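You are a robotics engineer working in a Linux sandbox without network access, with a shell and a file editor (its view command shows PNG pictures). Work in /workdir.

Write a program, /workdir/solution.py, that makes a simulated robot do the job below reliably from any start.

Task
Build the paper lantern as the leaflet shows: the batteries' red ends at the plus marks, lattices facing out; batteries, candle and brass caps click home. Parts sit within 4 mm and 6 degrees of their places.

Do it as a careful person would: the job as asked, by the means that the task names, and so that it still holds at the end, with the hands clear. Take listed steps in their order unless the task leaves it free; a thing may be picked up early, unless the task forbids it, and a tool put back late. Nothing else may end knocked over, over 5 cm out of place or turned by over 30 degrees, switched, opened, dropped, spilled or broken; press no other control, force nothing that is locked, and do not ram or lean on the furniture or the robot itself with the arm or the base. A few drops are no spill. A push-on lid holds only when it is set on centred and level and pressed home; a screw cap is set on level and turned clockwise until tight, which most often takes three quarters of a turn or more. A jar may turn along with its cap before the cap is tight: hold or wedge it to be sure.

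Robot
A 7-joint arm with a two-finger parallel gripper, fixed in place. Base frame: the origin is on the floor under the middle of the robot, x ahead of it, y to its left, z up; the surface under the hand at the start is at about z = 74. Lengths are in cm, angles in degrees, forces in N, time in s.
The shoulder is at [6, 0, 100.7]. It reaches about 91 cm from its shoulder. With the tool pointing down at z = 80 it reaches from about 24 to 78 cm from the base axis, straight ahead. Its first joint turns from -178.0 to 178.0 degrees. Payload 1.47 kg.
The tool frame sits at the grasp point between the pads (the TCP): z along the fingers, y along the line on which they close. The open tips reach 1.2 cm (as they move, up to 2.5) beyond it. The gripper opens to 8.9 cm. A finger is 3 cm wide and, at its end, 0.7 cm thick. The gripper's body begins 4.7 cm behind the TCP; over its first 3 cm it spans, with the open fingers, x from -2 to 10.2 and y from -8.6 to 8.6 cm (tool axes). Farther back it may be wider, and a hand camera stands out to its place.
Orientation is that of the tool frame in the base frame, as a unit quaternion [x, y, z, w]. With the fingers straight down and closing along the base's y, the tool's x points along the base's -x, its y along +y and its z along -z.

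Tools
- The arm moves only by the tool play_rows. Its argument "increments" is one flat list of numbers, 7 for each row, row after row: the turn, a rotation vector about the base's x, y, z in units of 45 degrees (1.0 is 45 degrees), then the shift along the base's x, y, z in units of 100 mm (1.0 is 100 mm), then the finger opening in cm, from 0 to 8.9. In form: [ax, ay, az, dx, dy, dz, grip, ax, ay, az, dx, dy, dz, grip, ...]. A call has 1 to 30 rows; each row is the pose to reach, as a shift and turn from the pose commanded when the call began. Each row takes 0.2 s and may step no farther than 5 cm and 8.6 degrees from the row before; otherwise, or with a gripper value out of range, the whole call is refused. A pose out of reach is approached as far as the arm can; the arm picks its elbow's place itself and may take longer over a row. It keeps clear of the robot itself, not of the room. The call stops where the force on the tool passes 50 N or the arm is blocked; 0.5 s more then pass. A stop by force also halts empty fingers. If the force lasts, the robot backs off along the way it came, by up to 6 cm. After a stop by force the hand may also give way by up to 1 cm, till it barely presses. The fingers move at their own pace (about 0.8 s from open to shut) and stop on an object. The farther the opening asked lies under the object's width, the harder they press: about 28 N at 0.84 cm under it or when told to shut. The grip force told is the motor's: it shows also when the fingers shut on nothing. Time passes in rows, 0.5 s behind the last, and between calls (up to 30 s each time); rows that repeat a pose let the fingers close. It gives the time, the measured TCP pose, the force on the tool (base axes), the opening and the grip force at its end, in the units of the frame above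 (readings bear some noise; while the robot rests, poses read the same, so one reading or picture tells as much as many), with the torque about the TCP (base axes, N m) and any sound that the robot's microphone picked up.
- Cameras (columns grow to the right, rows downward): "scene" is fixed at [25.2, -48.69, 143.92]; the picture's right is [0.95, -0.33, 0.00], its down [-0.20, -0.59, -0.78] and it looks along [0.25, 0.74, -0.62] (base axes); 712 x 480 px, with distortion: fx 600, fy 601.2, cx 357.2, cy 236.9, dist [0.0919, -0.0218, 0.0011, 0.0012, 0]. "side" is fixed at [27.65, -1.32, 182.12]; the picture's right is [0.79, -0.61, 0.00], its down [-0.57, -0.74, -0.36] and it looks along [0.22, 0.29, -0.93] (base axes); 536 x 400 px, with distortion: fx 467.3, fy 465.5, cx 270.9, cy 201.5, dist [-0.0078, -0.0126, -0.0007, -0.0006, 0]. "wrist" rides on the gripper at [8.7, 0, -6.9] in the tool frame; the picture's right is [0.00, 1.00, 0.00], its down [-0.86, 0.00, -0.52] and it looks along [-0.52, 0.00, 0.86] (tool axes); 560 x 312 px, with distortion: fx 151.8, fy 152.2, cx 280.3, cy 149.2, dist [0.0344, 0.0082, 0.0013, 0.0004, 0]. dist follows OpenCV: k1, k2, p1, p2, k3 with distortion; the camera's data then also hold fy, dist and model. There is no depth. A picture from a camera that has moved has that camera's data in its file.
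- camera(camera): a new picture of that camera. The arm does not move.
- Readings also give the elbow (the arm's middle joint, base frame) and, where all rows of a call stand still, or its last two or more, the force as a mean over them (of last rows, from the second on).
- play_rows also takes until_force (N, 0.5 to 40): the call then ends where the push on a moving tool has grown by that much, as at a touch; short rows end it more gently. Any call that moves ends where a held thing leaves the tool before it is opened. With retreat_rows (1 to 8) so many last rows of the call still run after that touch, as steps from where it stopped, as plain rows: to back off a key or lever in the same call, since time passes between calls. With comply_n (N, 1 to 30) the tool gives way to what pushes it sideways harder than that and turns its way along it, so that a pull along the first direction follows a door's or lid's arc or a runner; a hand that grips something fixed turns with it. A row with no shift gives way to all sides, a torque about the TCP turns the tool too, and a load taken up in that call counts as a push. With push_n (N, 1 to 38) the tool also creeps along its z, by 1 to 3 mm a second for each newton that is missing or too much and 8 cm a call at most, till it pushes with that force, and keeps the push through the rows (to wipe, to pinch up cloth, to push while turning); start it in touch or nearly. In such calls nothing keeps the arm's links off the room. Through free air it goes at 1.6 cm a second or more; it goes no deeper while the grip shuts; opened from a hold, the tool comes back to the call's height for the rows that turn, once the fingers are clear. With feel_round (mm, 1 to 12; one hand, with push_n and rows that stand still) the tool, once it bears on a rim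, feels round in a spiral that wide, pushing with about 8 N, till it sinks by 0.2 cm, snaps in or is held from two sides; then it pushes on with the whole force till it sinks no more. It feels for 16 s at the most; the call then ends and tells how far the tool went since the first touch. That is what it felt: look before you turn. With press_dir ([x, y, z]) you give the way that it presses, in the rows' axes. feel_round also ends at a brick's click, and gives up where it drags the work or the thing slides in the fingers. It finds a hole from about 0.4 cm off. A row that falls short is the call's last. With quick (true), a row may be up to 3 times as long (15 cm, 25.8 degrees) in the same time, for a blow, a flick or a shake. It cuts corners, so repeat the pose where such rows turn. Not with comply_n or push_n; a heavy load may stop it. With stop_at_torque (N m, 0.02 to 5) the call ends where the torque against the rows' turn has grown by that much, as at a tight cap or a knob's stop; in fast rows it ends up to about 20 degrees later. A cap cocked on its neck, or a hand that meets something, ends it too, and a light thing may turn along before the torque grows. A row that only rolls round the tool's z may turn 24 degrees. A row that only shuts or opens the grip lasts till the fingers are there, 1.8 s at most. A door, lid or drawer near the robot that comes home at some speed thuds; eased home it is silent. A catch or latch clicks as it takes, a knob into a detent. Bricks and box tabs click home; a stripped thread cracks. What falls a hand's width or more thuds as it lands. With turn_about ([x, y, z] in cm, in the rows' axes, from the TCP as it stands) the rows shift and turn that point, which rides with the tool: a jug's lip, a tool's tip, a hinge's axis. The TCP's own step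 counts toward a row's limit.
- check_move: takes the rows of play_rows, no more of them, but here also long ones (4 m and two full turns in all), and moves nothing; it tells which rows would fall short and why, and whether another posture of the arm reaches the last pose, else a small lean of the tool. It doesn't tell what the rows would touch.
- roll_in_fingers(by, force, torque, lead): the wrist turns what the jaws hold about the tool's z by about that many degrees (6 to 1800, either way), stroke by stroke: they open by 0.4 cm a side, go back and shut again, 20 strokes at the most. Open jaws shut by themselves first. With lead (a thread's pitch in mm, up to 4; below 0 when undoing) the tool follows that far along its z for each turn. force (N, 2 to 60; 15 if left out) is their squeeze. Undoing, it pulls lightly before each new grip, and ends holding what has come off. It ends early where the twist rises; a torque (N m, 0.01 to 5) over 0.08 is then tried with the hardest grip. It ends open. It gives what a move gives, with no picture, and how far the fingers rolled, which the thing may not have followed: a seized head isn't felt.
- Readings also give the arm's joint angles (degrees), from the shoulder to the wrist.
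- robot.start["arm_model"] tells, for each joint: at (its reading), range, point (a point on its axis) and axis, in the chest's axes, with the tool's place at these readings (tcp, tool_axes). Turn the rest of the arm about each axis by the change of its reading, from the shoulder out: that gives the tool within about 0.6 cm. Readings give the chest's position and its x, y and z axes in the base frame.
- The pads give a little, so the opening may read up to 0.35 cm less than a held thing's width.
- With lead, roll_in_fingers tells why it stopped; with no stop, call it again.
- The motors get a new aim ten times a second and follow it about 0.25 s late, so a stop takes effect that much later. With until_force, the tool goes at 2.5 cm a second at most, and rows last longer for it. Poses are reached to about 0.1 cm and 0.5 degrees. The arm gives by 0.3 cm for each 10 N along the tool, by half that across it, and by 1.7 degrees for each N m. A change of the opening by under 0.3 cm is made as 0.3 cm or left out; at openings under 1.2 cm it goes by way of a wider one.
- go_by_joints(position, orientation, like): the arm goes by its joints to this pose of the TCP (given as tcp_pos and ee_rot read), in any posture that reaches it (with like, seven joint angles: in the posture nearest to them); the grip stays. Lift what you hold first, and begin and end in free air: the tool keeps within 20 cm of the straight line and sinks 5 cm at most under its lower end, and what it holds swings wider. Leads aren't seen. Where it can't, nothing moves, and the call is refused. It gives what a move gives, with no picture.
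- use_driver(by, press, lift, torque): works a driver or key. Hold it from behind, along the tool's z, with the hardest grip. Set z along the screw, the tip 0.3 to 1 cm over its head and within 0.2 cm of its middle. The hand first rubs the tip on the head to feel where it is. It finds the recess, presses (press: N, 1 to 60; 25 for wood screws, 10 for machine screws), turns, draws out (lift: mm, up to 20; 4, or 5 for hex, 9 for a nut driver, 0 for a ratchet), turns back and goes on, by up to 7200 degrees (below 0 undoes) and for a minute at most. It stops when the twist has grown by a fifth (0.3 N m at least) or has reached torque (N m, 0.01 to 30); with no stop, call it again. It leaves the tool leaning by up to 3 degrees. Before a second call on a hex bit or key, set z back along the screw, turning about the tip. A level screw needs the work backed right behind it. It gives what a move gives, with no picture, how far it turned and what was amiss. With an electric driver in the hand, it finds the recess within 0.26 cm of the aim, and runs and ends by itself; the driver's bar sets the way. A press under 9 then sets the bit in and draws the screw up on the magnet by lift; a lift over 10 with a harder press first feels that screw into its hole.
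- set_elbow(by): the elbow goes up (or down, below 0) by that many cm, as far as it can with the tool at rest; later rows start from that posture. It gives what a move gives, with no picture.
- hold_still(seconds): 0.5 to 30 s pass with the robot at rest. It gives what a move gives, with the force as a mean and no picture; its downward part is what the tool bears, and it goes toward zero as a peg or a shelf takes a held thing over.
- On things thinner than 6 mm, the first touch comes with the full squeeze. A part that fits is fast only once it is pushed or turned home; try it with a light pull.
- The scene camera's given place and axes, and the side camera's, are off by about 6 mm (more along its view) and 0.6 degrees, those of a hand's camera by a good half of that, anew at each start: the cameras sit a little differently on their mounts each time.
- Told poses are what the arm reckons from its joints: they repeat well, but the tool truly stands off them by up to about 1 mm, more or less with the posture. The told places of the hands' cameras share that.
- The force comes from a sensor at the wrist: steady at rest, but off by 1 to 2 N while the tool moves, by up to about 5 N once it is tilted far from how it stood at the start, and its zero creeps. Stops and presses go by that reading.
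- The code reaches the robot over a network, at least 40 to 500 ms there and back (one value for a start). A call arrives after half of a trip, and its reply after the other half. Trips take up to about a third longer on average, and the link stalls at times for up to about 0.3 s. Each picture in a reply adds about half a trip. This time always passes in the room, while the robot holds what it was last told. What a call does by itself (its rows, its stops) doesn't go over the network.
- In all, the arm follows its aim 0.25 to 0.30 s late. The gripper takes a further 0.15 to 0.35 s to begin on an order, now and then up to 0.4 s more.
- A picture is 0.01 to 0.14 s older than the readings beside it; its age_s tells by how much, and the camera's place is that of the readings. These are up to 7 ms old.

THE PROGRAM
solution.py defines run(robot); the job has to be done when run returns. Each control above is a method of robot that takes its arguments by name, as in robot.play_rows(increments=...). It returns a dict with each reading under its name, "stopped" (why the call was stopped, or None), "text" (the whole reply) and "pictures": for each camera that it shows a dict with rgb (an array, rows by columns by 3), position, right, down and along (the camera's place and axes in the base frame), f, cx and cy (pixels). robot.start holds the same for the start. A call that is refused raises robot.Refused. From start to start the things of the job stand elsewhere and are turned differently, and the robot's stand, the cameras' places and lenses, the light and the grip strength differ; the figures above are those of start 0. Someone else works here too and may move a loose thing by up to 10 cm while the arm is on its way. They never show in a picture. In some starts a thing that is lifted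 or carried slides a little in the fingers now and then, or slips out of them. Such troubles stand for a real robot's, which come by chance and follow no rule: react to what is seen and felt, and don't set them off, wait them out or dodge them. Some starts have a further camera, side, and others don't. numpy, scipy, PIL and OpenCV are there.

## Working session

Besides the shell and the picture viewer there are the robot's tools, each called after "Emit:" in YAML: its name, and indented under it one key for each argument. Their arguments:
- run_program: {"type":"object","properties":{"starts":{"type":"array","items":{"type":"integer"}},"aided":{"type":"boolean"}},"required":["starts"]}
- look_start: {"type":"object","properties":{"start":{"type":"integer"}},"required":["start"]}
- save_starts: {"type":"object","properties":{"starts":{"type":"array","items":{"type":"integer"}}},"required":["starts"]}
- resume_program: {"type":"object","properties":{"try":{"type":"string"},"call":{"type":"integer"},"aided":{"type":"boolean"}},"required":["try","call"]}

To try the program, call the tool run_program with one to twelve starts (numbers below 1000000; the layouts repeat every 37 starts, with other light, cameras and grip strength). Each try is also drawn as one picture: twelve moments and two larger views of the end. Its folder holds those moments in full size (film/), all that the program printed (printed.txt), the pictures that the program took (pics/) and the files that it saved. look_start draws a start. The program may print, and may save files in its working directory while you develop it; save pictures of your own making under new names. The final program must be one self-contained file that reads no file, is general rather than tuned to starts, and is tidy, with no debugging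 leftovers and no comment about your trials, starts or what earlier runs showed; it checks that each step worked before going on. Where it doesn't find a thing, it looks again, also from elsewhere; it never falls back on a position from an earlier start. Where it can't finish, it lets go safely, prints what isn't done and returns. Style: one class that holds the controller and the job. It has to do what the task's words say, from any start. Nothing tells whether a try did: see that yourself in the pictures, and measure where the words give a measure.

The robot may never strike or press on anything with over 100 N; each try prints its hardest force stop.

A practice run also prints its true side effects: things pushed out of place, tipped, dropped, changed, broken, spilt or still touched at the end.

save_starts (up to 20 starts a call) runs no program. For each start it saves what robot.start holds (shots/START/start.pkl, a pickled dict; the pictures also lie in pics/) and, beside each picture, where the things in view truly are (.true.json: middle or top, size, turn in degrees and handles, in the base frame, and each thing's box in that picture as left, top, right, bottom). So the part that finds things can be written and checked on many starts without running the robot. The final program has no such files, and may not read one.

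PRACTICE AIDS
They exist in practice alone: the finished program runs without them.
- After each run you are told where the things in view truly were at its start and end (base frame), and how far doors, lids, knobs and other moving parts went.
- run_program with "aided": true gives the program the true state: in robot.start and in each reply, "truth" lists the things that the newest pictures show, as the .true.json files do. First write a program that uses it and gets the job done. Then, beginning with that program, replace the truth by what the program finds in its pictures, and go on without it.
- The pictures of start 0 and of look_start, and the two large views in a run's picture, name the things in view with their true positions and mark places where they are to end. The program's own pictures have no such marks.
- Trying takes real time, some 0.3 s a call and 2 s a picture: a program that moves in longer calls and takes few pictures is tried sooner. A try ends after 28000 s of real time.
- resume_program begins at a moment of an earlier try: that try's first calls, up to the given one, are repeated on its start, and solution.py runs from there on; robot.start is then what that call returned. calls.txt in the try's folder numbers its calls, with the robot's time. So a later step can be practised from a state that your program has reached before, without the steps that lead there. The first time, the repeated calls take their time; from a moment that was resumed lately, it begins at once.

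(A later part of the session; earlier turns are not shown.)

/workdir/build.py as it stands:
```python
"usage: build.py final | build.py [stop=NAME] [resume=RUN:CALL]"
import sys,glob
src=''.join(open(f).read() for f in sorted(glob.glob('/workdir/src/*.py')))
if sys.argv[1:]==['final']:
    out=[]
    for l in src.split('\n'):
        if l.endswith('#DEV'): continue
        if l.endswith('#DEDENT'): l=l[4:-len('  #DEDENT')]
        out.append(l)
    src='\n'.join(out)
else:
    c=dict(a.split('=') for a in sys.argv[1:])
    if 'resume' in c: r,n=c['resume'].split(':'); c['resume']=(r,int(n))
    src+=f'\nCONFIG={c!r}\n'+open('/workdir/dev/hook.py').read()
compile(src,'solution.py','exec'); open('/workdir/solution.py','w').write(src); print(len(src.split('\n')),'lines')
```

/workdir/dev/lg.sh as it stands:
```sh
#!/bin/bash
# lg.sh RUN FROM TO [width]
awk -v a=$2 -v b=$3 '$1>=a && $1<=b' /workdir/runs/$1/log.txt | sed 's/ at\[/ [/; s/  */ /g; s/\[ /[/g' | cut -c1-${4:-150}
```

Emit:
run_program:
  starts: [60,61,62,63,64,65,66,67,68,69,70,71]

```text
start 60: the program ran to its end; ended at 1067 s after 593 calls; force stops 0; side effects: none; picture: runs/028_start60/film.png
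truly, at the start (base frame, cm): lantern plinth middle [46.5, 27.8, 76.0], turned 138.0 degrees; grooved post middle [61.8, 17.6, 83.0], turned -48.0 degrees; grooved post middle [66.2, 12.8, 83.0], turned -48.0 degrees; grooved post middle [70.6, 8.0, 83.0], turned -48.0 degrees; grooved post middle [74.9, 3.2, 83.0], turned -48.0 degrees; cream lattice panel middle [18.0, 55.9, 80.7], turned -43.0 degrees; red lattice panel middle [28.6, 46.1, 80.7], turned -43.0 degrees; cream lattice panel middle [22.7, 61.0, 80.7], turned -43.0 degrees; red lattice panel middle [33.3, 51.2, 80.7], turned -43.0 degrees; top rail middle [49.6, 0.8, 75.4], turned -48.0 degrees; top rail middle [48.9, 7.7, 75.4], turned 127.0 degrees; top rail middle [57.0, 7.5, 75.4], turned -48.0 degrees; top rail middle [60.7, 10.8, 75.4], turned -48.0 degrees; lantern roof middle [24.1, 33.7, 77.1], turned -171.0 degrees; lantern battery middle [60.3, -10.0, 75.9], turned -48.0 degrees; lantern battery middle [64.0, -6.7, 75.9], turned -48.0 degrees
truly, at the end (base frame, cm): lantern plinth middle [46.5, 27.8, 76.0], turned 138.0 degrees; grooved post middle [47.0, 19.4, 83.1], turned 48.0 degrees; grooved post middle [46.1, 36.3, 83.1], turned -132.0 degrees; grooved post middle [38.0, 27.4, 83.1], turned -42.0 degrees; grooved post middle [55.0, 28.3, 83.1], turned 138.0 degrees; cream lattice panel middle [42.5, 23.3, 82.7], turned -42.0 degrees; red lattice panel middle [51.0, 23.9, 82.7], turned 48.0 degrees; cream lattice panel middle [50.5, 32.3, 82.7], turned 138.0 degrees; red lattice panel middle [42.1, 31.9, 82.7], turned -132.0 degrees; top rail middle [50.6, 32.3, 89.4], turned -42.0 degrees; top rail middle [42.5, 23.3, 89.4], turned 138.0 degrees; top rail middle [42.1,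 31.8, 89.4], turned 48.0 degrees; top rail middle [51.0, 23.8, 89.4], turned 48.0 degrees; lantern roof middle [46.6, 27.8, 91.7], turned 139.0 degrees; lantern battery middle [48.7, 30.4, 77.9], turned 138.0 degrees; lantern battery middle [44.3, 25.3, 77.9], turned 138.0 degrees
The lantern is built.

start 61: the program ran to its end; ended at 995 s after 530 calls; force stops 0; side effects: none; picture: runs/028_start61/film.png
truly, at the start (base frame, cm): lantern plinth middle [34.7, 41.5, 76.0], turned -143.0 degrees; grooved post middle [49.9, 28.4, 83.0], turned -42.0 degrees; grooved post middle [54.7, 24.1, 83.0], turned -42.0 degrees; grooved post middle [59.5, 19.7, 83.0], turned -42.0 degrees; grooved post middle [64.3, 15.3, 83.0], turned -42.0 degrees; cream lattice panel middle [5.2, 67.7, 80.7], turned -46.0 degrees; red lattice panel middle [15.3, 57.4, 80.7], turned -46.0 degrees; cream lattice panel middle [10.2, 72.6, 80.7], turned -46.0 degrees; red lattice panel middle [20.3, 62.3, 80.7], turned -46.0 degrees; top rail middle [39.3, 10.4, 75.4], turned -42.0 degrees; top rail middle [42.7, 14.1, 75.4], turned -42.0 degrees; top rail middle [46.1, 17.8, 75.4], turned -42.0 degrees; top rail middle [49.4, 21.5, 75.4], turned -42.0 degrees; lantern roof middle [9.6, 44.4, 77.1], turned 90.0 degrees; lantern battery middle [67.6, 7.3, 74.7], turned -139.0 degrees; lantern battery middle [59.2, -4.0, 74.7], turned -10.0 degrees
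truly, at the end (base frame, cm): lantern plinth middle [34.7, 41.5, 76.0], turned -143.0 degrees; grooved post middle [33.5, 33.1, 83.0], turned 37.0 degrees; grooved post middle [35.9, 49.9, 83.0], turned -143.0 degrees; grooved post middle [43.1, 40.3, 83.0], turned 127.0 degrees; grooved post middle [26.3, 42.8, 83.0], turned -53.0 degrees; cream lattice panel middle [38.3, 36.7, 82.7], turned 37.0 degrees; red lattice panel middle [39.5, 45.1, 82.7], turned 127.0 degrees; cream lattice panel middle [31.1, 46.4, 82.7], turned -143.0 degrees; red lattice panel middle [29.9, 38.0, 82.7], turned -54.0 degrees; top rail middle [38.3, 36.8, 89.4], turned 36.0 degrees; top rail middle [31.1, 46.4, 89.4], turned 37.0 degrees; top rail middle [29.9, 38.0, 89.4], turned 127.0 degrees; top rail middle [39.6, 45.1, 89.4], turned 127.0 degrees; lantern roof middle [34.8, 41.6, 91.7], turned 37.0 degrees; lantern battery middle [36.8, 38.9, 77.9], turned -143.0 degrees; electric candle middle [34.7, 41.5, 79.9], turned -13.0 degrees
The lantern is built.

start 62: the program ran to its end; ended at 1080 s after 572 calls; force stops 0; side effects: none; picture: runs/028_start62/film.png
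truly, at the start (base frame, cm): lantern plinth middle [45.1, 30.8, 76.0], turned 166.0 degrees; grooved post middle [68.6, 22.6, 83.0], turned -51.0 degrees; grooved post middle [72.7, 17.6, 83.0], turned -51.0 degrees; grooved post middle [76.8, 12.6, 83.0], turned -51.0 degrees; grooved post middle [81.0, 7.5, 83.0], turned -51.0 degrees; cream lattice panel middle [21.8, 60.3, 80.7], turned -46.0 degrees; red lattice panel middle [31.8, 50.0, 80.7], turned -46.0 degrees; cream lattice panel middle [26.8, 65.2, 80.7], turned -46.0 degrees; red lattice panel middle [36.8, 54.9, 80.7], turned -46.0 degrees; top rail middle [55.5, 6.4, 75.4], turned -51.0 degrees; top rail middle [59.4, 9.5, 75.4], turned -51.0 degrees; top rail middle [63.3, 12.7, 75.4], turned -51.0 degrees; top rail middle [67.1, 15.9, 75.4], turned -51.0 degrees; lantern roof middle [24.2, 42.8, 77.1], turned -46.0 degrees; lantern battery middle [72.1, 6.1, 75.5], turned -151.0 degrees; lantern battery middle [69.6, -1.8, 75.9], turned -51.0 degrees
truly, at the end (base frame, cm): lantern plinth middle [45.1, 30.8, 76.0], turned 166.0 degrees; grooved post middle [49.5, 23.5, 83.0], turned 76.0 degrees; grooved post middle [37.9, 26.4, 83.0], turned -14.0 degrees; grooved post middle [40.8, 38.1, 83.0], turned -104.0 degrees; grooved post middle [52.4, 35.2, 83.0], turned 166.0 degrees; cream lattice panel middle [43.8, 24.9, 82.7], turned -15.0 degrees; red lattice panel middle [51.0, 29.3, 82.7], turned 76.0 degrees; cream lattice panel middle [46.7, 36.6, 82.7], turned 166.0 degrees; red lattice panel middle [39.3, 32.3, 82.7], turned -104.0 degrees; top rail middle [43.7, 24.9, 89.4], turned -14.0 degrees; top rail middle [46.6, 36.6, 89.4], turned -14.0 degrees; top rail middle [39.3,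 32.2, 89.4], turned 76.0 degrees; top rail middle [51.0, 29.3, 89.4], turned 76.0 degrees; lantern roof middle [45.2, 30.7, 91.7], turned -104.0 degrees; lantern battery middle [44.4, 27.4, 77.9], turned 166.0 degrees; lantern battery middle [46.0, 34.1, 77.9], turned 166.0 degrees
The lantern is built.

start 63: the program ran to its end; ended at 1230 s after 695 calls; force stops 0; side effects: none; picture: runs/028_start63/film.png
truly, at the start (base frame, cm): lantern plinth middle [60.3, -9.0, 76.0], turned -13.0 degrees; grooved post middle [67.3, -28.3, 83.0], turned -93.0 degrees; grooved post middle [67.0, -34.8, 83.0], turned -93.0 degrees; grooved post middle [66.7, -41.3, 83.0], turned -93.0 degrees; grooved post middle [66.4, -47.7, 83.0], turned -93.0 degrees; cream lattice panel middle [61.5, 27.6, 80.7], turned -81.0 degrees; red lattice panel middle [63.8, 13.4, 80.7], turned -81.0 degrees; cream lattice panel middle [68.4, 28.7, 80.7], turned -81.0 degrees; red lattice panel middle [70.7, 14.5, 80.7], turned -81.0 degrees; top rail middle [46.7, -31.7, 75.4], turned -93.0 degrees; top rail middle [51.8, -29.3, 75.4], turned 99.0 degrees; top rail middle [56.7, -32.1, 75.4], turned -93.0 degrees; top rail middle [61.7, -32.3, 75.4], turned -93.0 degrees; lantern roof middle [53.3, 10.1, 77.1], turned 147.0 degrees; lantern battery middle [58.6, -53.2, 74.7], turned -17.0 degrees; lantern battery middle [48.0, -51.0, 75.5], turned -107.0 degrees
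truly, at the end (base frame, cm): lantern plinth middle [60.3, -9.0, 76.0], turned -13.0 degrees; grooved post middle [53.1, -13.5, 83.0], turned -13.0 degrees; grooved post middle [67.5, -4.5, 83.0], turned 167.0 degrees; grooved post middle [55.8, -1.8, 83.0], turned -103.0 degrees; grooved post middle [64.8, -16.2, 83.0], turned 77.0 degrees; cream lattice panel middle [59.0, -14.9, 82.7], turned -13.0 degrees; red lattice panel middle [66.1, -10.4, 82.7], turned 76.0 degrees; cream lattice panel middle [61.7, -3.2, 82.7], turned 167.0 degrees; red lattice panel middle [54.4, -7.6, 82.7], turned -103.0 degrees; top rail middle [59.0, -14.9, 89.4], turned -13.0 degrees; top rail middle [61.6, -3.2, 89.4], turned 167.0 degrees; top rail middle [54.4, -7.7, 89.4], turned 77.0 degrees; top rail middle [66.1, -10.4, 89.4], turned 77.0 degrees; lantern roof middle [60.2, -9.1, 91.7], turned 167.0 degrees; lantern battery middle [61.2, -5.7, 77.9], turned -13.0 degrees; lantern battery middle [59.6, -12.3, 77.9], turned -13.0 degrees
The lantern is built.

start 64: the program ran to its end; ended at 1087 s after 578 calls; force stops 0; side effects: none; picture: runs/028_start64/film.png
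truly, at the start (base frame, cm): lantern plinth middle [45.4, 0.6, 76.0], turned -88.0 degrees; grooved post middle [49.6, -17.4, 83.0], turned -90.0 degrees; grooved post middle [49.6, -23.9, 83.0], turned -90.0 degrees; grooved post middle [49.6, -30.4, 83.0], turned -90.0 degrees; grooved post middle [49.6, -36.9, 83.0], turned -90.0 degrees; cream lattice panel middle [39.7, 37.4, 80.7], turned -85.0 degrees; red lattice panel middle [40.9, 23.1, 80.7], turned -85.0 degrees; cream lattice panel middle [46.7, 38.0, 80.7], turned -85.0 degrees; red lattice panel middle [47.9, 23.7, 80.7], turned -85.0 degrees; top rail middle [29.2, -21.7, 75.4], turned -90.0 degrees; top rail middle [34.2, -21.7, 75.4], turned -90.0 degrees; top rail middle [39.2, -21.7, 75.4], turned -90.0 degrees; top rail middle [44.2, -21.7, 75.4], turned -90.0 degrees; lantern roof middle [30.2, 25.7, 77.1], turned -95.0 degrees; lantern battery middle [27.0, -37.0, 75.5], turned -100.0 degrees; lantern battery middle [44.2, -33.5, 75.5], turned -137.0 degrees
truly, at the end (base frame, cm): lantern plinth middle [45.3, 0.6, 76.0], turned -88.0 degrees; grooved post middle [39.6, -5.7, 83.0], turned 2.0 degrees; grooved post middle [51.1, 6.8, 83.0], turned -178.0 degrees; grooved post middle [39.1, 6.3, 83.0], turned -88.0 degrees; grooved post middle [51.6, -5.2, 83.0], turned 92.0 degrees; cream lattice panel middle [39.4, 0.3, 82.7], turned -88.0 degrees; red lattice panel middle [45.6, -5.5, 82.7], turned 2.0 degrees; cream lattice panel middle [51.4, 0.8, 82.7], turned 92.0 degrees; red lattice panel middle [45.2, 6.5, 82.7], turned -178.0 degrees; top rail middle [39.4, 0.3, 89.4], turned -87.0 degrees; top rail middle [51.4, 0.8, 89.4], turned -88.0 degrees; top rail middle [45.1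, 6.5, 89.4], turned 2.0 degrees; top rail middle [45.6, -5.5, 89.4], turned 2.0 degrees; lantern roof middle [45.3, 0.6, 91.7], turned -177.0 degrees; lantern battery middle [42.0, 0.3, 77.9], turned -88.0 degrees; lantern battery middle [48.7, 0.7, 77.9], turned -88.0 degrees
The lantern is built.

start 65: the program ran to its end; ended at 1011 s after 547 calls; force stops 0; side effects: none; picture: runs/028_start65/film.png
truly, at the start (base frame, cm): lantern plinth middle [48.7, 28.4, 76.0], turned 138.0 degrees; grooved post middle [66.5, 18.0, 83.0], turned -54.0 degrees; grooved post middle [70.3, 12.7, 83.0], turned -54.0 degrees; grooved post middle [74.2, 7.5, 83.0], turned -54.0 degrees; grooved post middle [78.0, 2.2, 83.0], turned -54.0 degrees; cream lattice panel middle [18.3, 56.6, 80.7], turned -42.0 degrees; red lattice panel middle [29.0, 46.9, 80.7], turned -42.0 degrees; cream lattice panel middle [23.0, 61.8, 80.7], turned -42.0 degrees; red lattice panel middle [33.7, 52.1, 80.7], turned -42.0 degrees; top rail middle [52.6, 2.5, 75.4], turned -54.0 degrees; top rail middle [56.6, 5.4, 75.4], turned -54.0 degrees; top rail middle [60.6, 8.4, 75.4], turned -54.0 degrees; top rail middle [64.7, 11.3, 75.4], turned -54.0 degrees; lantern roof middle [21.8, 39.3, 77.1], turned -42.0 degrees; lantern battery middle [63.2, -3.9, 75.5], turned 47.0 degrees; lantern battery middle [72.3, -9.4, 75.2], turned 151.0 degrees
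truly, at the end (base frame, cm): lantern plinth middle [48.7, 28.4, 76.0], turned 138.0 degrees; grooved post middle [49.1, 19.9, 83.0], turned 47.0 degrees; grooved post middle [48.4, 36.9, 83.0], turned -132.0 degrees; grooved post middle [40.3, 28.0, 83.0], turned -42.0 degrees; grooved post middle [57.2, 28.8, 83.0], turned 137.0 degrees; cream lattice panel middle [44.7, 24.0, 82.7], turned -42.0 degrees; red lattice panel middle [53.2, 24.4, 82.7], turned 47.0 degrees; cream lattice panel middle [52.8, 32.9, 82.7], turned 138.0 degrees; red lattice panel middle [44.3, 32.5, 82.7], turned -132.0 degrees; top rail middle [44.7, 23.9, 89.4], turned -42.0 degrees; top rail middle [52.8, 32.8, 89.4], turned -42.0 degrees; top rail middle [44.3, 32.4, 89.4], turned 48.0 degrees; top rail middle [53.2, 24.3, 89.4], turned 48.0 degrees; lantern roof middle [48.7, 28.4, 91.7], turned -42.0 degrees; lantern battery middle [51.1, 30.9, 77.9], turned 138.0 degrees; lantern battery middle [46.5, 25.8, 77.9], turned 138.0 degrees
The lantern is built.

start 66: the program ran to its end; ended at 914 s after 515 calls; force stops 0; side effects: lantern cell1 on the floor; picture: runs/028_start66/film.png
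truly, at the start (base frame, cm): lantern plinth middle [49.3, 0.5, 76.0], turned -89.0 degrees; grooved post middle [51.9, -14.4, 83.0], turned -89.0 degrees; grooved post middle [52.0, -20.9, 83.0], turned -89.0 degrees; grooved post middle [52.0, -27.4, 83.0], turned -89.0 degrees; grooved post middle [52.1, -33.9, 83.0], turned -89.0 degrees; cream lattice panel middle [48.8, 39.5, 80.7], turned -99.0 degrees; red lattice panel middle [46.6, 25.2, 80.7], turned -99.0 degrees; cream lattice panel middle [55.8, 38.4, 80.7], turned -99.0 degrees; red lattice panel middle [53.6, 24.2, 80.7], turned -99.0 degrees; top rail middle [30.5, -19.4, 75.4], turned 82.0 degrees; top rail middle [36.8, -8.5, 75.3], turned 88.0 degrees; top rail middle [41.5, -18.8, 75.4], turned -89.0 degrees; top rail middle [46.5, -18.8, 75.4], turned -89.0 degrees; lantern roof middle [38.2, 23.2, 77.1], turned -93.0 degrees; lantern battery middle [42.2, -40.2, 75.1], turned 112.0 degrees; lantern battery middle [31.2, -38.4, 75.5], turned -56.0 degrees
truly, at the end (base frame, cm): lantern plinth middle [49.3, 0.5, 76.0], turned -89.0 degrees; grooved post middle [51.9, -14.4, 83.0], turned -89.0 degrees; grooved post middle [52.0, -20.9, 83.0], turned -89.0 degrees; grooved post middle [52.0, -27.4, 83.0], turned -89.0 degrees; grooved post middle [52.1, -33.9, 83.0], turned -89.0 degrees; cream lattice panel middle [48.8, 39.5, 80.7], turned -99.0 degrees; red lattice panel middle [46.6, 25.2, 80.7], turned -99.0 degrees; cream lattice panel middle [55.8, 38.4, 80.7], turned -99.0 degrees; red lattice panel middle [53.6, 24.2, 80.7], turned -99.0 degrees; top rail middle [30.5, -19.4, 75.4], turned 82.0 degrees; top rail middle [36.8, -8.5, 75.3], turned 88.0 degrees; top rail middle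 [41.5, -18.8, 75.4], turned -89.0 degrees; top rail middle [46.5, -18.8, 75.4], turned -89.0 degrees; lantern roof middle [38.2, 23.2, 77.1], turned -93.0 degrees; lantern battery middle [52.7, 0.5, 77.9], turned -89.0 degrees; lantern battery middle [36.9, -48.6, 0.7], turned -158.0 degrees
Stopped: a battery was not found again
Not done: batteries, candle, posts, cream panels, red panels, lower rails, upper rails, brass caps, roof

start 67: the program ran to its end; ended at 455 s after 223 calls; force stops 0; side effects: none; picture: runs/028_start67/film.png
truly, at the start (base frame, cm): lantern plinth middle [43.4, 46.8, 76.0], turned 166.0 degrees; grooved post middle [61.5, 33.3, 83.0], turned -45.0 degrees; grooved post middle [66.1, 28.7, 83.0], turned -45.0 degrees; grooved post middle [70.7, 24.1, 83.0], turned -45.0 degrees; grooved post middle [75.3, 19.5, 83.0], turned -45.0 degrees; cream lattice panel middle [17.4, 70.2, 80.7], turned -44.0 degrees; red lattice panel middle [27.7, 60.2, 80.7], turned -44.0 degrees; cream lattice panel middle [22.3, 75.2, 80.7], turned -44.0 degrees; red lattice panel middle [32.6, 65.2, 80.7], turned -44.0 degrees; top rail middle [46.2, 16.6, 75.4], turned 129.0 degrees; top rail middle [53.7, 19.3, 75.4], turned -45.0 degrees; top rail middle [57.2, 22.9, 75.4], turned -45.0 degrees; top rail middle [60.7, 26.4, 75.4], turned -45.0 degrees; lantern roof middle [19.1, 54.0, 77.1], turned -131.0 degrees; lantern battery middle [59.2, 1.1, 75.1], turned 7.0 degrees; lantern battery middle [65.0, 13.8, 75.5], turned -148.0 degrees
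truly, at the end (base frame, cm): lantern plinth middle [43.4, 46.8, 76.0], turned 166.0 degrees; grooved post middle [47.8, 39.6, 83.0], turned 76.0 degrees; grooved post middle [39.0, 54.1, 83.0], turned -103.0 degrees; grooved post middle [36.1, 42.4, 83.0], turned -14.0 degrees; grooved post middle [75.3, 19.5, 83.0], turned -45.0 degrees; cream lattice panel middle [17.4, 70.2, 80.7], turned -44.0 degrees; red lattice panel middle [27.7, 60.2, 80.7], turned -44.0 degrees; cream lattice panel middle [22.3, 75.2, 80.7], turned -44.0 degrees; red lattice panel middle [32.6, 65.2, 80.7], turned -44.0 degrees; top rail middle [46.2, 16.6, 75.4], turned 129.0 degrees; top rail middle [53.7, 19.3, 75.4], turned -45.0 degrees; top rail middle [57.2, 22.9, 75.4], turned -45.0 degrees; top rail middle [60.7, 26.4, 75.4], turned -45.0 degrees; lantern roof middle [19.1, 54.0, 77.1], turned -131.0 degrees; lantern battery middle [42.6, 43.5, 77.9], turned 166.0 degrees; lantern battery middle [44.3, 50.1, 77.9], turned 166.0 degrees
Stopped: there is no way to take a post
Not done: posts, cream panels, red panels, lower rails, upper rails, brass caps, roof

start 68: the program ran to its end; ended at 1162 s after 589 calls; force stops 0; side effects: none; picture: runs/028_start68/film.png
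truly, at the start (base frame, cm): lantern plinth middle [35.9, -0.5, 76.0], turned 68.0 degrees; grooved post middle [48.3, -17.5, 83.0], turned -90.0 degrees; grooved post middle [48.3, -24.0, 83.0], turned -90.0 degrees; grooved post middle [48.2, -30.5, 83.0], turned -90.0 degrees; grooved post middle [48.2, -37.0, 83.0], turned -90.0 degrees; cream lattice panel middle [40.9, 37.4, 80.7], turned -91.0 degrees; red lattice panel middle [40.7, 23.0, 80.7], turned -91.0 degrees; cream lattice panel middle [47.9, 37.3, 80.7], turned -91.0 degrees; red lattice panel middle [47.7, 22.9, 80.7], turned -91.0 degrees; top rail middle [25.4, -22.5, 75.4], turned 78.0 degrees; top rail middle [32.9, -21.7, 75.4], turned -90.0 degrees; top rail middle [37.9, -21.8, 75.4], turned -90.0 degrees; top rail middle [42.9, -21.8, 75.4], turned -90.0 degrees; lantern roof middle [28.4, 21.5, 77.1], turned -54.0 degrees; lantern battery middle [24.2, -43.8, 74.7], turned 169.0 degrees; lantern battery middle [33.5, -36.9, 75.9], turned -90.0 degrees
truly, at the end (base frame, cm): lantern plinth middle [35.9, -0.5, 76.0], turned 68.0 degrees; grooved post middle [28.1, -3.8, 83.0], turned -22.0 degrees; grooved post middle [39.2, -8.3, 83.0], turned 68.0 degrees; grooved post middle [43.7, 2.9, 83.0], turned 158.0 degrees; grooved post middle [32.6, 7.3, 83.1], turned -112.0 degrees; cream lattice panel middle [41.5, -2.7, 82.7], turned 68.0 degrees; red lattice panel middle [33.7, -6.0, 82.7], turned -22.0 degrees; cream lattice panel middle [30.3, 1.8, 82.7], turned -112.0 degrees; red lattice panel middle [38.2, 5.1, 82.7], turned 158.0 degrees; top rail middle [30.4, 1.8, 89.4], turned -112.0 degrees; top rail middle [41.5, -2.7, 89.4], turned 68.0 degrees; top rail middle [33.7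, -6.0, 89.4], turned -22.0 degrees; top rail middle [38.1, 5.1, 89.4], turned -22.0 degrees; lantern roof middle [35.9, -0.5, 91.7], turned -112.0 degrees; lantern battery middle [32.7, 0.8, 77.9], turned 68.0 degrees; lantern battery middle [39.1, -1.7, 78.0], turned 68.0 degrees
The lantern is built.

start 69: the program ran to its end; ended at 1168 s after 583 calls; force stops 0; side effects: none; picture: runs/028_start69/film.png
truly, at the start (base frame, cm): lantern plinth middle [48.2, 3.3, 76.0], turned 95.0 degrees; grooved post middle [54.8, -14.6, 83.0], turned -89.0 degrees; grooved post middle [54.8, -21.1, 83.0], turned -89.0 degrees; grooved post middle [54.9, -27.6, 83.0], turned -89.0 degrees; grooved post middle [55.0, -34.1, 83.0], turned -89.0 degrees; cream lattice panel middle [46.3, 43.7, 80.7], turned -90.0 degrees; red lattice panel middle [46.3, 29.3, 80.7], turned -90.0 degrees; cream lattice panel middle [53.3, 43.7, 80.7], turned -90.0 degrees; red lattice panel middle [53.3, 29.3, 80.7], turned -90.0 degrees; top rail middle [34.4, -19.1, 75.4], turned -89.0 degrees; top rail middle [39.4, -19.0, 75.4], turned -89.0 degrees; top rail middle [44.4, -19.0, 75.4], turned -89.0 degrees; top rail middle [49.4, -18.9, 75.4], turned -89.0 degrees; lantern roof middle [35.8, 29.5, 77.1], turned -90.0 degrees; lantern battery middle [39.4, -40.1, 75.2], turned 99.0 degrees; lantern battery middle [27.9, -29.5, 74.7], turned 99.0 degrees
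truly, at the end (base frame, cm): lantern plinth middle [48.2, 3.3, 76.0], turned 95.0 degrees; grooved post middle [54.6, -2.2, 83.1], turned 95.0 degrees; grooved post middle [42.7, -3.2, 83.0], turned 5.0 degrees; grooved post middle [53.7, 9.8, 83.1], turned -176.0 degrees; grooved post middle [41.7, 8.8, 83.0], turned -86.0 degrees; cream lattice panel middle [42.2, 2.8, 82.7], turned -85.0 degrees; red lattice panel middle [48.7, -2.7, 82.7], turned 5.0 degrees; cream lattice panel middle [54.2, 3.8, 82.7], turned 95.0 degrees; red lattice panel middle [47.7, 9.3, 82.7], turned -175.0 degrees; top rail middle [42.2, 2.9, 89.4], turned -86.0 degrees; top rail middle [54.2, 3.8, 89.4], turned -86.0 degrees; top rail middle [47.7, 9.3, 89.4], turned 4.0 degrees; top rail middle [48.6, -2.7, 89.4], turned 5.0 degrees; lantern roof middle [48.2, 3.3, 91.7], turned -86.0 degrees; lantern battery middle [51.5, 3.6, 77.9], turned 95.0 degrees; lantern battery middle [44.8, 3.1, 78.0], turned 95.0 degrees
The lantern is built.

start 70: the program ran to its end; ended at 1670 s after 949 calls; force stops 0; side effects: lantern knob2 on the floor; picture: runs/028_start70/film.png
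truly, at the start (base frame, cm): lantern plinth middle [39.5, 44.0, 76.0], turned -69.0 degrees; grooved post middle [61.1, 28.0, 83.0], turned -38.0 degrees; grooved post middle [66.2, 24.0, 83.0], turned -38.0 degrees; grooved post middle [71.4, 20.0, 83.0], turned -38.0 degrees; grooved post middle [76.5, 16.0, 83.0], turned -38.0 degrees; cream lattice panel middle [12.4, 67.2, 80.7], turned -45.0 degrees; red lattice panel middle [22.6, 57.0, 80.7], turned -45.0 degrees; cream lattice panel middle [17.4, 72.1, 80.7], turned -45.0 degrees; red lattice panel middle [27.6, 62.0, 80.7], turned -45.0 degrees; top rail middle [52.0, 9.2, 75.4], turned -38.0 degrees; top rail middle [55.1, 13.1, 75.4], turned -38.0 degrees; top rail middle [58.1, 17.1, 75.4], turned -38.0 degrees; top rail middle [61.2, 21.1, 75.4], turned -38.0 degrees; lantern roof middle [18.6, 48.7, 77.1], turned -45.0 degrees; lantern battery middle [63.2, -0.8, 75.7], turned 55.0 degrees; lantern battery middle [85.1, 10.6, 74.7], turned -80.0 degrees
truly, at the end (base frame, cm): lantern plinth middle [39.6, 44.0, 76.0], turned -70.0 degrees; grooved post middle [36.0, 36.3, 83.0], turned 20.0 degrees; grooved post middle [47.3, 40.5, 83.0], turned 110.0 degrees; grooved post middle [43.1, 51.7, 83.0], turned -160.0 degrees; grooved post middle [31.9, 47.6, 83.0], turned -70.0 degrees; cream lattice panel middle [45.3, 46.1, 82.7], turned 110.0 degrees; red lattice panel middle [41.7, 38.4, 82.7], turned 20.0 degrees; cream lattice panel middle [34.0, 42.0, 82.7], turned -70.0 degrees; red lattice panel middle [37.5, 49.7, 82.7], turned -160.0 degrees; top rail middle [33.9, 42.0, 89.4], turned 111.0 degrees; top rail middle [45.2, 46.2, 89.4], turned 110.0 degrees; top rail middle [41.7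, 38.4, 89.4], turned 20.0 degrees; top rail middle [37.5, 49.7, 89.4], turned 20.0 degrees; lantern roof middle [18.6, 48.7, 77.1], turned -45.0 degrees; lantern battery middle [42.7, 45.3, 77.9], turned -70.0 degrees; lantern battery middle [36.4, 42.9, 77.9], turned -70.0 degrees
Stopped: a cap was not found again
Not done: brass caps, roof

start 71: the program ran to its end; ended at 1027 s after 552 calls; force stops 0; side effects: none; picture: runs/028_start71/film.png
truly, at the start (base frame, cm): lantern plinth middle [44.3, 27.6, 76.0], turned 175.0 degrees; grooved post middle [64.6, 20.6, 83.0], turned -47.0 degrees; grooved post middle [69.1, 15.9, 83.0], turned -47.0 degrees; grooved post middle [73.5, 11.1, 83.0], turned -47.0 degrees; grooved post middle [78.0, 6.4, 83.0], turned -47.0 degrees; cream lattice panel middle [19.9, 63.7, 80.7], turned -48.0 degrees; red lattice panel middle [29.7, 53.1, 80.7], turned -48.0 degrees; cream lattice panel middle [25.1, 68.4, 80.7], turned -48.0 degrees; red lattice panel middle [34.8, 57.8, 80.7], turned -48.0 degrees; top rail middle [52.7, 3.5, 75.4], turned -47.0 degrees; top rail middle [56.4, 6.9, 75.4], turned -47.0 degrees; top rail middle [60.0, 10.3, 75.4], turned -47.0 degrees; top rail middle [63.6, 13.8, 75.4], turned -47.0 degrees; lantern roof middle [17.6, 47.2, 77.1], turned -92.0 degrees; lantern battery middle [68.6, -9.4, 75.4], turned 119.0 degrees; lantern battery middle [66.1, 1.0, 75.5], turned 28.0 degrees
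truly, at the end (base frame, cm): lantern plinth middle [44.3, 27.7, 76.0], turned 175.0 degrees; grooved post middle [37.9, 22.2, 83.0], turned -5.0 degrees; grooved post middle [49.8, 21.2, 83.0], turned 85.0 degrees; grooved post middle [38.8, 34.2, 83.1], turned -95.0 degrees; grooved post middle [50.8, 33.2, 83.0], turned 175.0 degrees; cream lattice panel middle [43.9, 21.7, 82.7], turned -5.0 degrees; red lattice panel middle [50.3, 27.2, 82.7], turned 85.0 degrees; cream lattice panel middle [44.9, 33.7, 82.7], turned 175.0 degrees; red lattice panel middle [38.3, 28.3, 82.7], turned -95.0 degrees; top rail middle [43.9, 21.8, 89.4], turned -5.0 degrees; top rail middle [44.8, 33.7, 89.4], turned -5.0 degrees; top rail middle [38.4, 28.2, 89.4], turned 86.0 degrees; top rail middle [50.3, 27.2, 89.4], turned 85.0 degrees; lantern roof middle [44.4, 27.7, 91.7], turned -95.0 degrees; lantern battery middle [44.7, 31.1, 77.9], turned 175.0 degrees; lantern battery middle [44.1, 24.3, 77.9], turned 175.0 degrees
The lantern is built.
```

```bash
cd /workdir; ls runs/028_start66 runs/028_start66/film; head -3 runs/028_start66/calls.txt | cut -c1-250; grep -n -i "thud\|left the tool" runs/028_start66/calls.txt runs/028_start70/calls.txt | cut -c1-250; ls runs/028_start66/pics | head -5
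```

```text
runs/028_start66:
calls.txt
film
film.png
pics
printed.txt
solution.py

runs/028_start66/film:
00_0s.png
01_31s.png
02_88s.png
03_115s.png
04_151s.png
05_213s.png
06_277s.png
07_387s.png
08_484s.png
09_609s.png
10_839s.png
11_914s.png
1 1.6 s play_rows
2 5.5 s play_rows
3 7.0 s play_rows
000_scene.json
000_scene.png
000_side.json
000_side.png
000_wrist.json
```

```bash
cd /workdir && python build.py
```

```text
2219 lines
```

Emit:
run_program:
  starts: [66,67,70]
  aided: true

```text
start 66: the program ran to its end; ended at 1107 s after 604 calls; force stops 0; side effects: none; picture: runs/029_start66/film.png
truly, at the start (base frame, cm): lantern plinth middle [49.3, 0.5, 76.0], turned -89.0 degrees; grooved post middle [51.9, -14.4, 83.0], turned -89.0 degrees; grooved post middle [52.0, -20.9, 83.0], turned -89.0 degrees; grooved post middle [52.0, -27.4, 83.0], turned -89.0 degrees; grooved post middle [52.1, -33.9, 83.0], turned -89.0 degrees; cream lattice panel middle [48.8, 39.5, 80.7], turned -99.0 degrees; red lattice panel middle [46.6, 25.2, 80.7], turned -99.0 degrees; cream lattice panel middle [55.8, 38.4, 80.7], turned -99.0 degrees; red lattice panel middle [53.6, 24.2, 80.7], turned -99.0 degrees; top rail middle [30.5, -19.4, 75.4], turned 82.0 degrees; top rail middle [36.8, -8.5, 75.3], turned 88.0 degrees; top rail middle [41.5, -18.8, 75.4], turned -89.0 degrees; top rail middle [46.5, -18.8, 75.4], turned -89.0 degrees; lantern roof middle [38.2, 23.2, 77.1], turned -93.0 degrees; lantern battery middle [42.2, -40.2, 75.1], turned 112.0 degrees; lantern battery middle [31.2, -38.4, 75.5], turned -56.0 degrees
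truly, at the end (base frame, cm): lantern plinth middle [49.3, 0.5, 76.0], turned -89.0 degrees; grooved post middle [43.5, -5.6, 83.0], turned 2.0 degrees; grooved post middle [55.2, 6.7, 83.0], turned -179.0 degrees; grooved post middle [43.2, 6.4, 83.0], turned -89.0 degrees; grooved post middle [55.5, -5.3, 83.0], turned 92.0 degrees; cream lattice panel middle [43.3, 0.4, 82.7], turned -89.0 degrees; red lattice panel middle [49.5, -5.5, 82.7], turned 2.0 degrees; cream lattice panel middle [55.3, 0.7, 82.7], turned 92.0 degrees; red lattice panel middle [49.2, 6.5, 82.7], turned -179.0 degrees; top rail middle [43.4, 0.4, 89.4], turned 92.0 degrees; top rail middle [55.3, 0.6, 89.4], turned 92.0 degrees; top rail middle [49.2, 6.5, 89.4], turned 1.0 degrees; top rail middle [49.5, -5.5, 89.4], turned 1.0 degrees; lantern roof middle [49.3, 0.5, 91.7], turned -88.0 degrees; lantern battery middle [45.9, 0.4, 77.9], turned -89.0 degrees; lantern battery middle [52.7, 0.6, 77.9], turned -89.0 degrees
237 444s MISHAP a cream panel has slid in the fingers
251 470s MISHAP a cream panel has slid in the fingers
504 952s TROUBLE a cap slipped out of the fingers
The lantern is built.
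604 1107s END cpu 83

start 67: the program ran to its end; ended at 457 s after 224 calls; force stops 0; side effects: none; picture: runs/029_start67/film.png
truly, at the start (base frame, cm): lantern plinth middle [43.4, 46.8, 76.0], turned 166.0 degrees; grooved post middle [61.5, 33.3, 83.0], turned -45.0 degrees; grooved post middle [66.1, 28.7, 83.0], turned -45.0 degrees; grooved post middle [70.7, 24.1, 83.0], turned -45.0 degrees; grooved post middle [75.3, 19.5, 83.0], turned -45.0 degrees; cream lattice panel middle [17.4, 70.2, 80.7], turned -44.0 degrees; red lattice panel middle [27.7, 60.2, 80.7], turned -44.0 degrees; cream lattice panel middle [22.3, 75.2, 80.7], turned -44.0 degrees; red lattice panel middle [32.6, 65.2, 80.7], turned -44.0 degrees; top rail middle [46.2, 16.6, 75.4], turned 129.0 degrees; top rail middle [53.7, 19.3, 75.4], turned -45.0 degrees; top rail middle [57.2, 22.9, 75.4], turned -45.0 degrees; top rail middle [60.7, 26.4, 75.4], turned -45.0 degrees; lantern roof middle [19.1, 54.0, 77.1], turned -131.0 degrees; lantern battery middle [59.2, 1.1, 75.1], turned 7.0 degrees; lantern battery middle [65.0, 13.8, 75.5], turned -148.0 degrees
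truly, at the end (base frame, cm): lantern plinth middle [43.4, 46.8, 76.0], turned 166.0 degrees; grooved post middle [47.8, 39.6, 83.0], turned 76.0 degrees; grooved post middle [39.0, 54.1, 83.0], turned -103.0 degrees; grooved post middle [36.1, 42.4, 83.0], turned -14.0 degrees; grooved post middle [75.3, 19.5, 83.0], turned -45.0 degrees; cream lattice panel middle [17.4, 70.2, 80.7], turned -44.0 degrees; red lattice panel middle [27.7, 60.2, 80.7], turned -44.0 degrees; cream lattice panel middle [22.3, 75.2, 80.7], turned -44.0 degrees; red lattice panel middle [32.6, 65.2, 80.7], turned -44.0 degrees; top rail middle [46.2, 16.6, 75.4], turned 129.0 degrees; top rail middle [53.7, 19.3, 75.4], turned -45.0 degrees; top rail middle [57.2, 22.9, 75.4], turned -45.0 degrees; top rail middle [60.7, 26.4, 75.4], turned -45.0 degrees; lantern roof middle [19.1, 54.0, 77.1], turned -131.0 degrees; lantern battery middle [42.6, 43.5, 77.9], turned 166.0 degrees; lantern battery middle [44.3, 50.1, 77.9], turned 166.0 degrees
209 430s TROUBLE there is no way to take a post
211 433s TROUBLE there is no way to take a post
213 436s TROUBLE there is no way to take a post
215 440s TROUBLE there is no way to take a post
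217 443s TROUBLE there is no way to take a post
219 446s TROUBLE there is no way to take a post
Stopped: there is no way to take a post
Not done: posts, cream panels, red panels, lower rails, upper rails, brass caps, roof

start 70: the program ran to its end; ended at 1386 s after 712 calls; force stops 0; side effects: none; picture: runs/029_start70/film.png
truly, at the start (base frame, cm): lantern plinth middle [39.5, 44.0, 76.0], turned -69.0 degrees; grooved post middle [61.1, 28.0, 83.0], turned -38.0 degrees; grooved post middle [66.2, 24.0, 83.0], turned -38.0 degrees; grooved post middle [71.4, 20.0, 83.0], turned -38.0 degrees; grooved post middle [76.5, 16.0, 83.0], turned -38.0 degrees; cream lattice panel middle [12.4, 67.2, 80.7], turned -45.0 degrees; red lattice panel middle [22.6, 57.0, 80.7], turned -45.0 degrees; cream lattice panel middle [17.4, 72.1, 80.7], turned -45.0 degrees; red lattice panel middle [27.6, 62.0, 80.7], turned -45.0 degrees; top rail middle [52.0, 9.2, 75.4], turned -38.0 degrees; top rail middle [55.1, 13.1, 75.4], turned -38.0 degrees; top rail middle [58.1, 17.1, 75.4], turned -38.0 degrees; top rail middle [61.2, 21.1, 75.4], turned -38.0 degrees; lantern roof middle [18.6, 48.7, 77.1], turned -45.0 degrees; lantern battery middle [63.2, -0.8, 75.7], turned 55.0 degrees; lantern battery middle [85.1, 10.6, 74.7], turned -80.0 degrees
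truly, at the end (base frame, cm): lantern plinth middle [39.5, 44.0, 76.0], turned -69.0 degrees; grooved post middle [42.5, 26.2, 82.1], turned 148.0 degrees; grooved post middle [47.3, 40.5, 83.0], turned 110.0 degrees; grooved post middle [31.8, 47.5, 83.0], turned -70.0 degrees; grooved post middle [36.0, 36.3, 83.0], turned 21.0 degrees; cream lattice panel middle [12.4, 67.2, 80.7], turned -45.0 degrees; red lattice panel middle [22.6, 57.0, 80.7], turned -45.0 degrees; cream lattice panel middle [17.4, 72.1, 80.7], turned -45.0 degrees; red lattice panel middle [27.6, 62.0, 80.7], turned -45.0 degrees; top rail middle [52.0, 9.2, 75.4], turned -38.0 degrees; top rail middle [55.1, 13.2, 75.4], turned -38.0 degrees; top rail middle [58.1, 17.1, 75.4], turned -38.0 degrees; top rail middle [61.2, 21.1, 75.4], turned -38.0 degrees; lantern roof middle [15.4, 51.8, 77.1], turned -46.0 degrees; lantern battery middle [42.7, 45.3, 77.9], turned -69.0 degrees; lantern battery middle [36.3, 42.8, 77.9], turned -69.0 degrees
77 161s MAKING ROOM battery
288 557s MISHAP a post slipped out of the fingers
288 557s TROUBLE a post slipped out of the fingers
350 681s TROUBLE a post slipped out of the fingers
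436 845s TROUBLE a post was not found again
489 952s TROUBLE a post was not found again
Stopped: a post was not found again
Not done: posts, cream panels, red panels, lower rails, upper rails, brass caps, roof
```

```bash
cd /workdir && dev/lg.sh 029_start67 130 212 170 | grep -v "probe\|lowered\|hold\|plinth #" | tail -32; ls runs/028_start66/pics | grep png | tr '\n' ' ' | cut -c1-900
```

```text
131 273s locate #47 candle s0.69 c0.70 n600 [36.4 31.68 76.1 ] new 0.67 alone 0.66 0.2 up 1.00 [0.01 -0.01 -0. ]
144 297s check #52 candle s0.87 c0.73 n148 [43.4 46.73 79.1 ] 0.07 [0.04 0.03 -0. ] [0.87 0.47 0.33 0.34 0.31 0.41]
153 311s pressed True 0.06 [-4.5 -5.5 24.2] 1.32
154 313s --- posts cpu 37
156 315s refit #53 post s0.69 c1.00 n352 [61.52 33.18 81.9 ] err[0.02 -0.12 0.07] yaw-1 t0 0.7 [0.08 -0.02 -0. ] [-0.17 0.18 -1.22]
156 315s plan post ('posts', 3) cost 1.1 open 3.8 gap 0.60 tilt 0/0 [0. 0. 10.5 180. -0. 0. ]
159 322s refit #54 post s0.71 c0.91 n584 [61.48 33.23 81.92] err[-0.02 -0.07 0.09] yaw-1 t0 0.75 [-0.04 0.06 0.02] [0.27 0.11 -0.25]
173 351s check #59 post s0.85 c1.00 n234 [47.73 39.42 81.84] err[-0.07 -0.18 0.02] yaw-0 t0 0.07 [0.01 -0.03 -0.06] [0.85 0.6 0.78 0.64 0.24 0.21]
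173 351s --- posts cpu 39
175 354s refit #60 post s0.67 c1.00 n458 [66.16 28.63 81.9 ] err[0.06 -0.07 0.07] yaw2 t0 0.67 [0.12 0.03 -0. ] [0.41 -0.01 1.53]
175 354s plan post ('posts', 1) cost 1.5 open 3.8 gap 0.60 tilt 0/0 [0. 0. 10.5 0. 180. 0. ]
177 359s refit #61 post s0.70 c1.00 n710 [66.16 28.61 81.89] err[0.06 -0.1 0.07] yaw2 t0 0.74 [0. -0.03 -0.01] [-0.14 -0.01 0.49]
190 386s check #66 post s0.77 c1.00 n229 [39. 53.94 81.84] err[-0. -0.16 0.02] yaw-1 t0 0.07 [-0.01 0.01 -0.06] [0.77 0.52 0.57 0.68 0.13 0.32]
190 386s --- posts cpu 41
192 390s refit #67 post s0.74 c1.00 n499 [70.74 24.02 81.89] err[0.04 -0.08 0.07] yaw1 t0 0.74 [0.1 0.01 -0.01] [-0.02 -0. 1.34]
192 390s plan post ('posts', 2) cost 2.1 open 3.8 gap 0.60 tilt 0/0 [0. 0. 10.5 180. -0. 0. ]
194 396s refit #68 post s0.75 c0.92 n731 [70.74 24.02 81.9 ] err[0.04 -0.08 0.07] yaw1 t0 0.78 [0. -0.01 0.01] [-0.11 -0.13 -0.2 ]
207 425s check #73 post s0.84 c1.00 n229 [36.06 42.39 81.87] err[-0.04 -0.01 0.05] yaw0 t0 0.07 [-0.04 0.01 -0.03] [0.84 0.61 0.8 0.62 0.21 0.26]
207 425s --- posts cpu 43
209 430s refit #74 post s0.73 c1.00 n483 [75.23 19.44 81.89] err[-0.07 -0.07 0.06] yaw0 t0 0.73 [-0.01 0.02 -0.01] [0.32 0.21 0.25]
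209 430s TROUBLE there is no way to take a post
209 430s --- posts cpu 45
211 433s refit #75 post s0.73 c1.00 n480 [75.23 19.45 81.88] err[-0.07 -0.06 0.05] yaw1 t0 0.73 [-0. 0.01 -0.01] [0.13 0.01 0.24]
211 433s TROUBLE there is no way to take a post
211 433s --- posts cpu 46
000_scene.png 000_side.png 000_wrist.png 005_wrist.png 007_wrist.png 010_wrist.png 012_wrist.png 016_wrist.png 019_wrist.png 021_wrist.png 024_wrist.png 026_wrist.png 029_wrist.png 031_wrist.png 034_wrist.png 038_wrist.png 041_wrist.png 044_wrist.png 051_wrist.png 054_wrist.png 056_wrist.png 062_wrist.png 066_wrist.png 069_wrist.png 073_wrist.png 075_wrist.png 077_wrist.png 080_wrist.png 082_wrist.png 084_wrist.png 086_wrist.png 089_wrist.png 091_wrist.png 093_wrist.png 095_wrist.png 098_wrist.png 100_wrist.png 102_wrist.png 105_wrist.png 107_wrist.png 109_wrist.png 111_wrist.png 114_wrist.png 116_wrist.png 120_wrist.png 122_wrist.png 127_wrist.png 130_wrist.png 134_wrist.png 136_wrist.png 138_wrist.png 140_wrist.png 144_wrist.png 146_wrist.png 148_wrist.png 151_wrist.png 154_wrist.png 156_wrist.png 158_wrist.png 160_wrist.png 164_wrist.png 166_wrist.png 168_wrist.png 170_wrist.png 172_w
```

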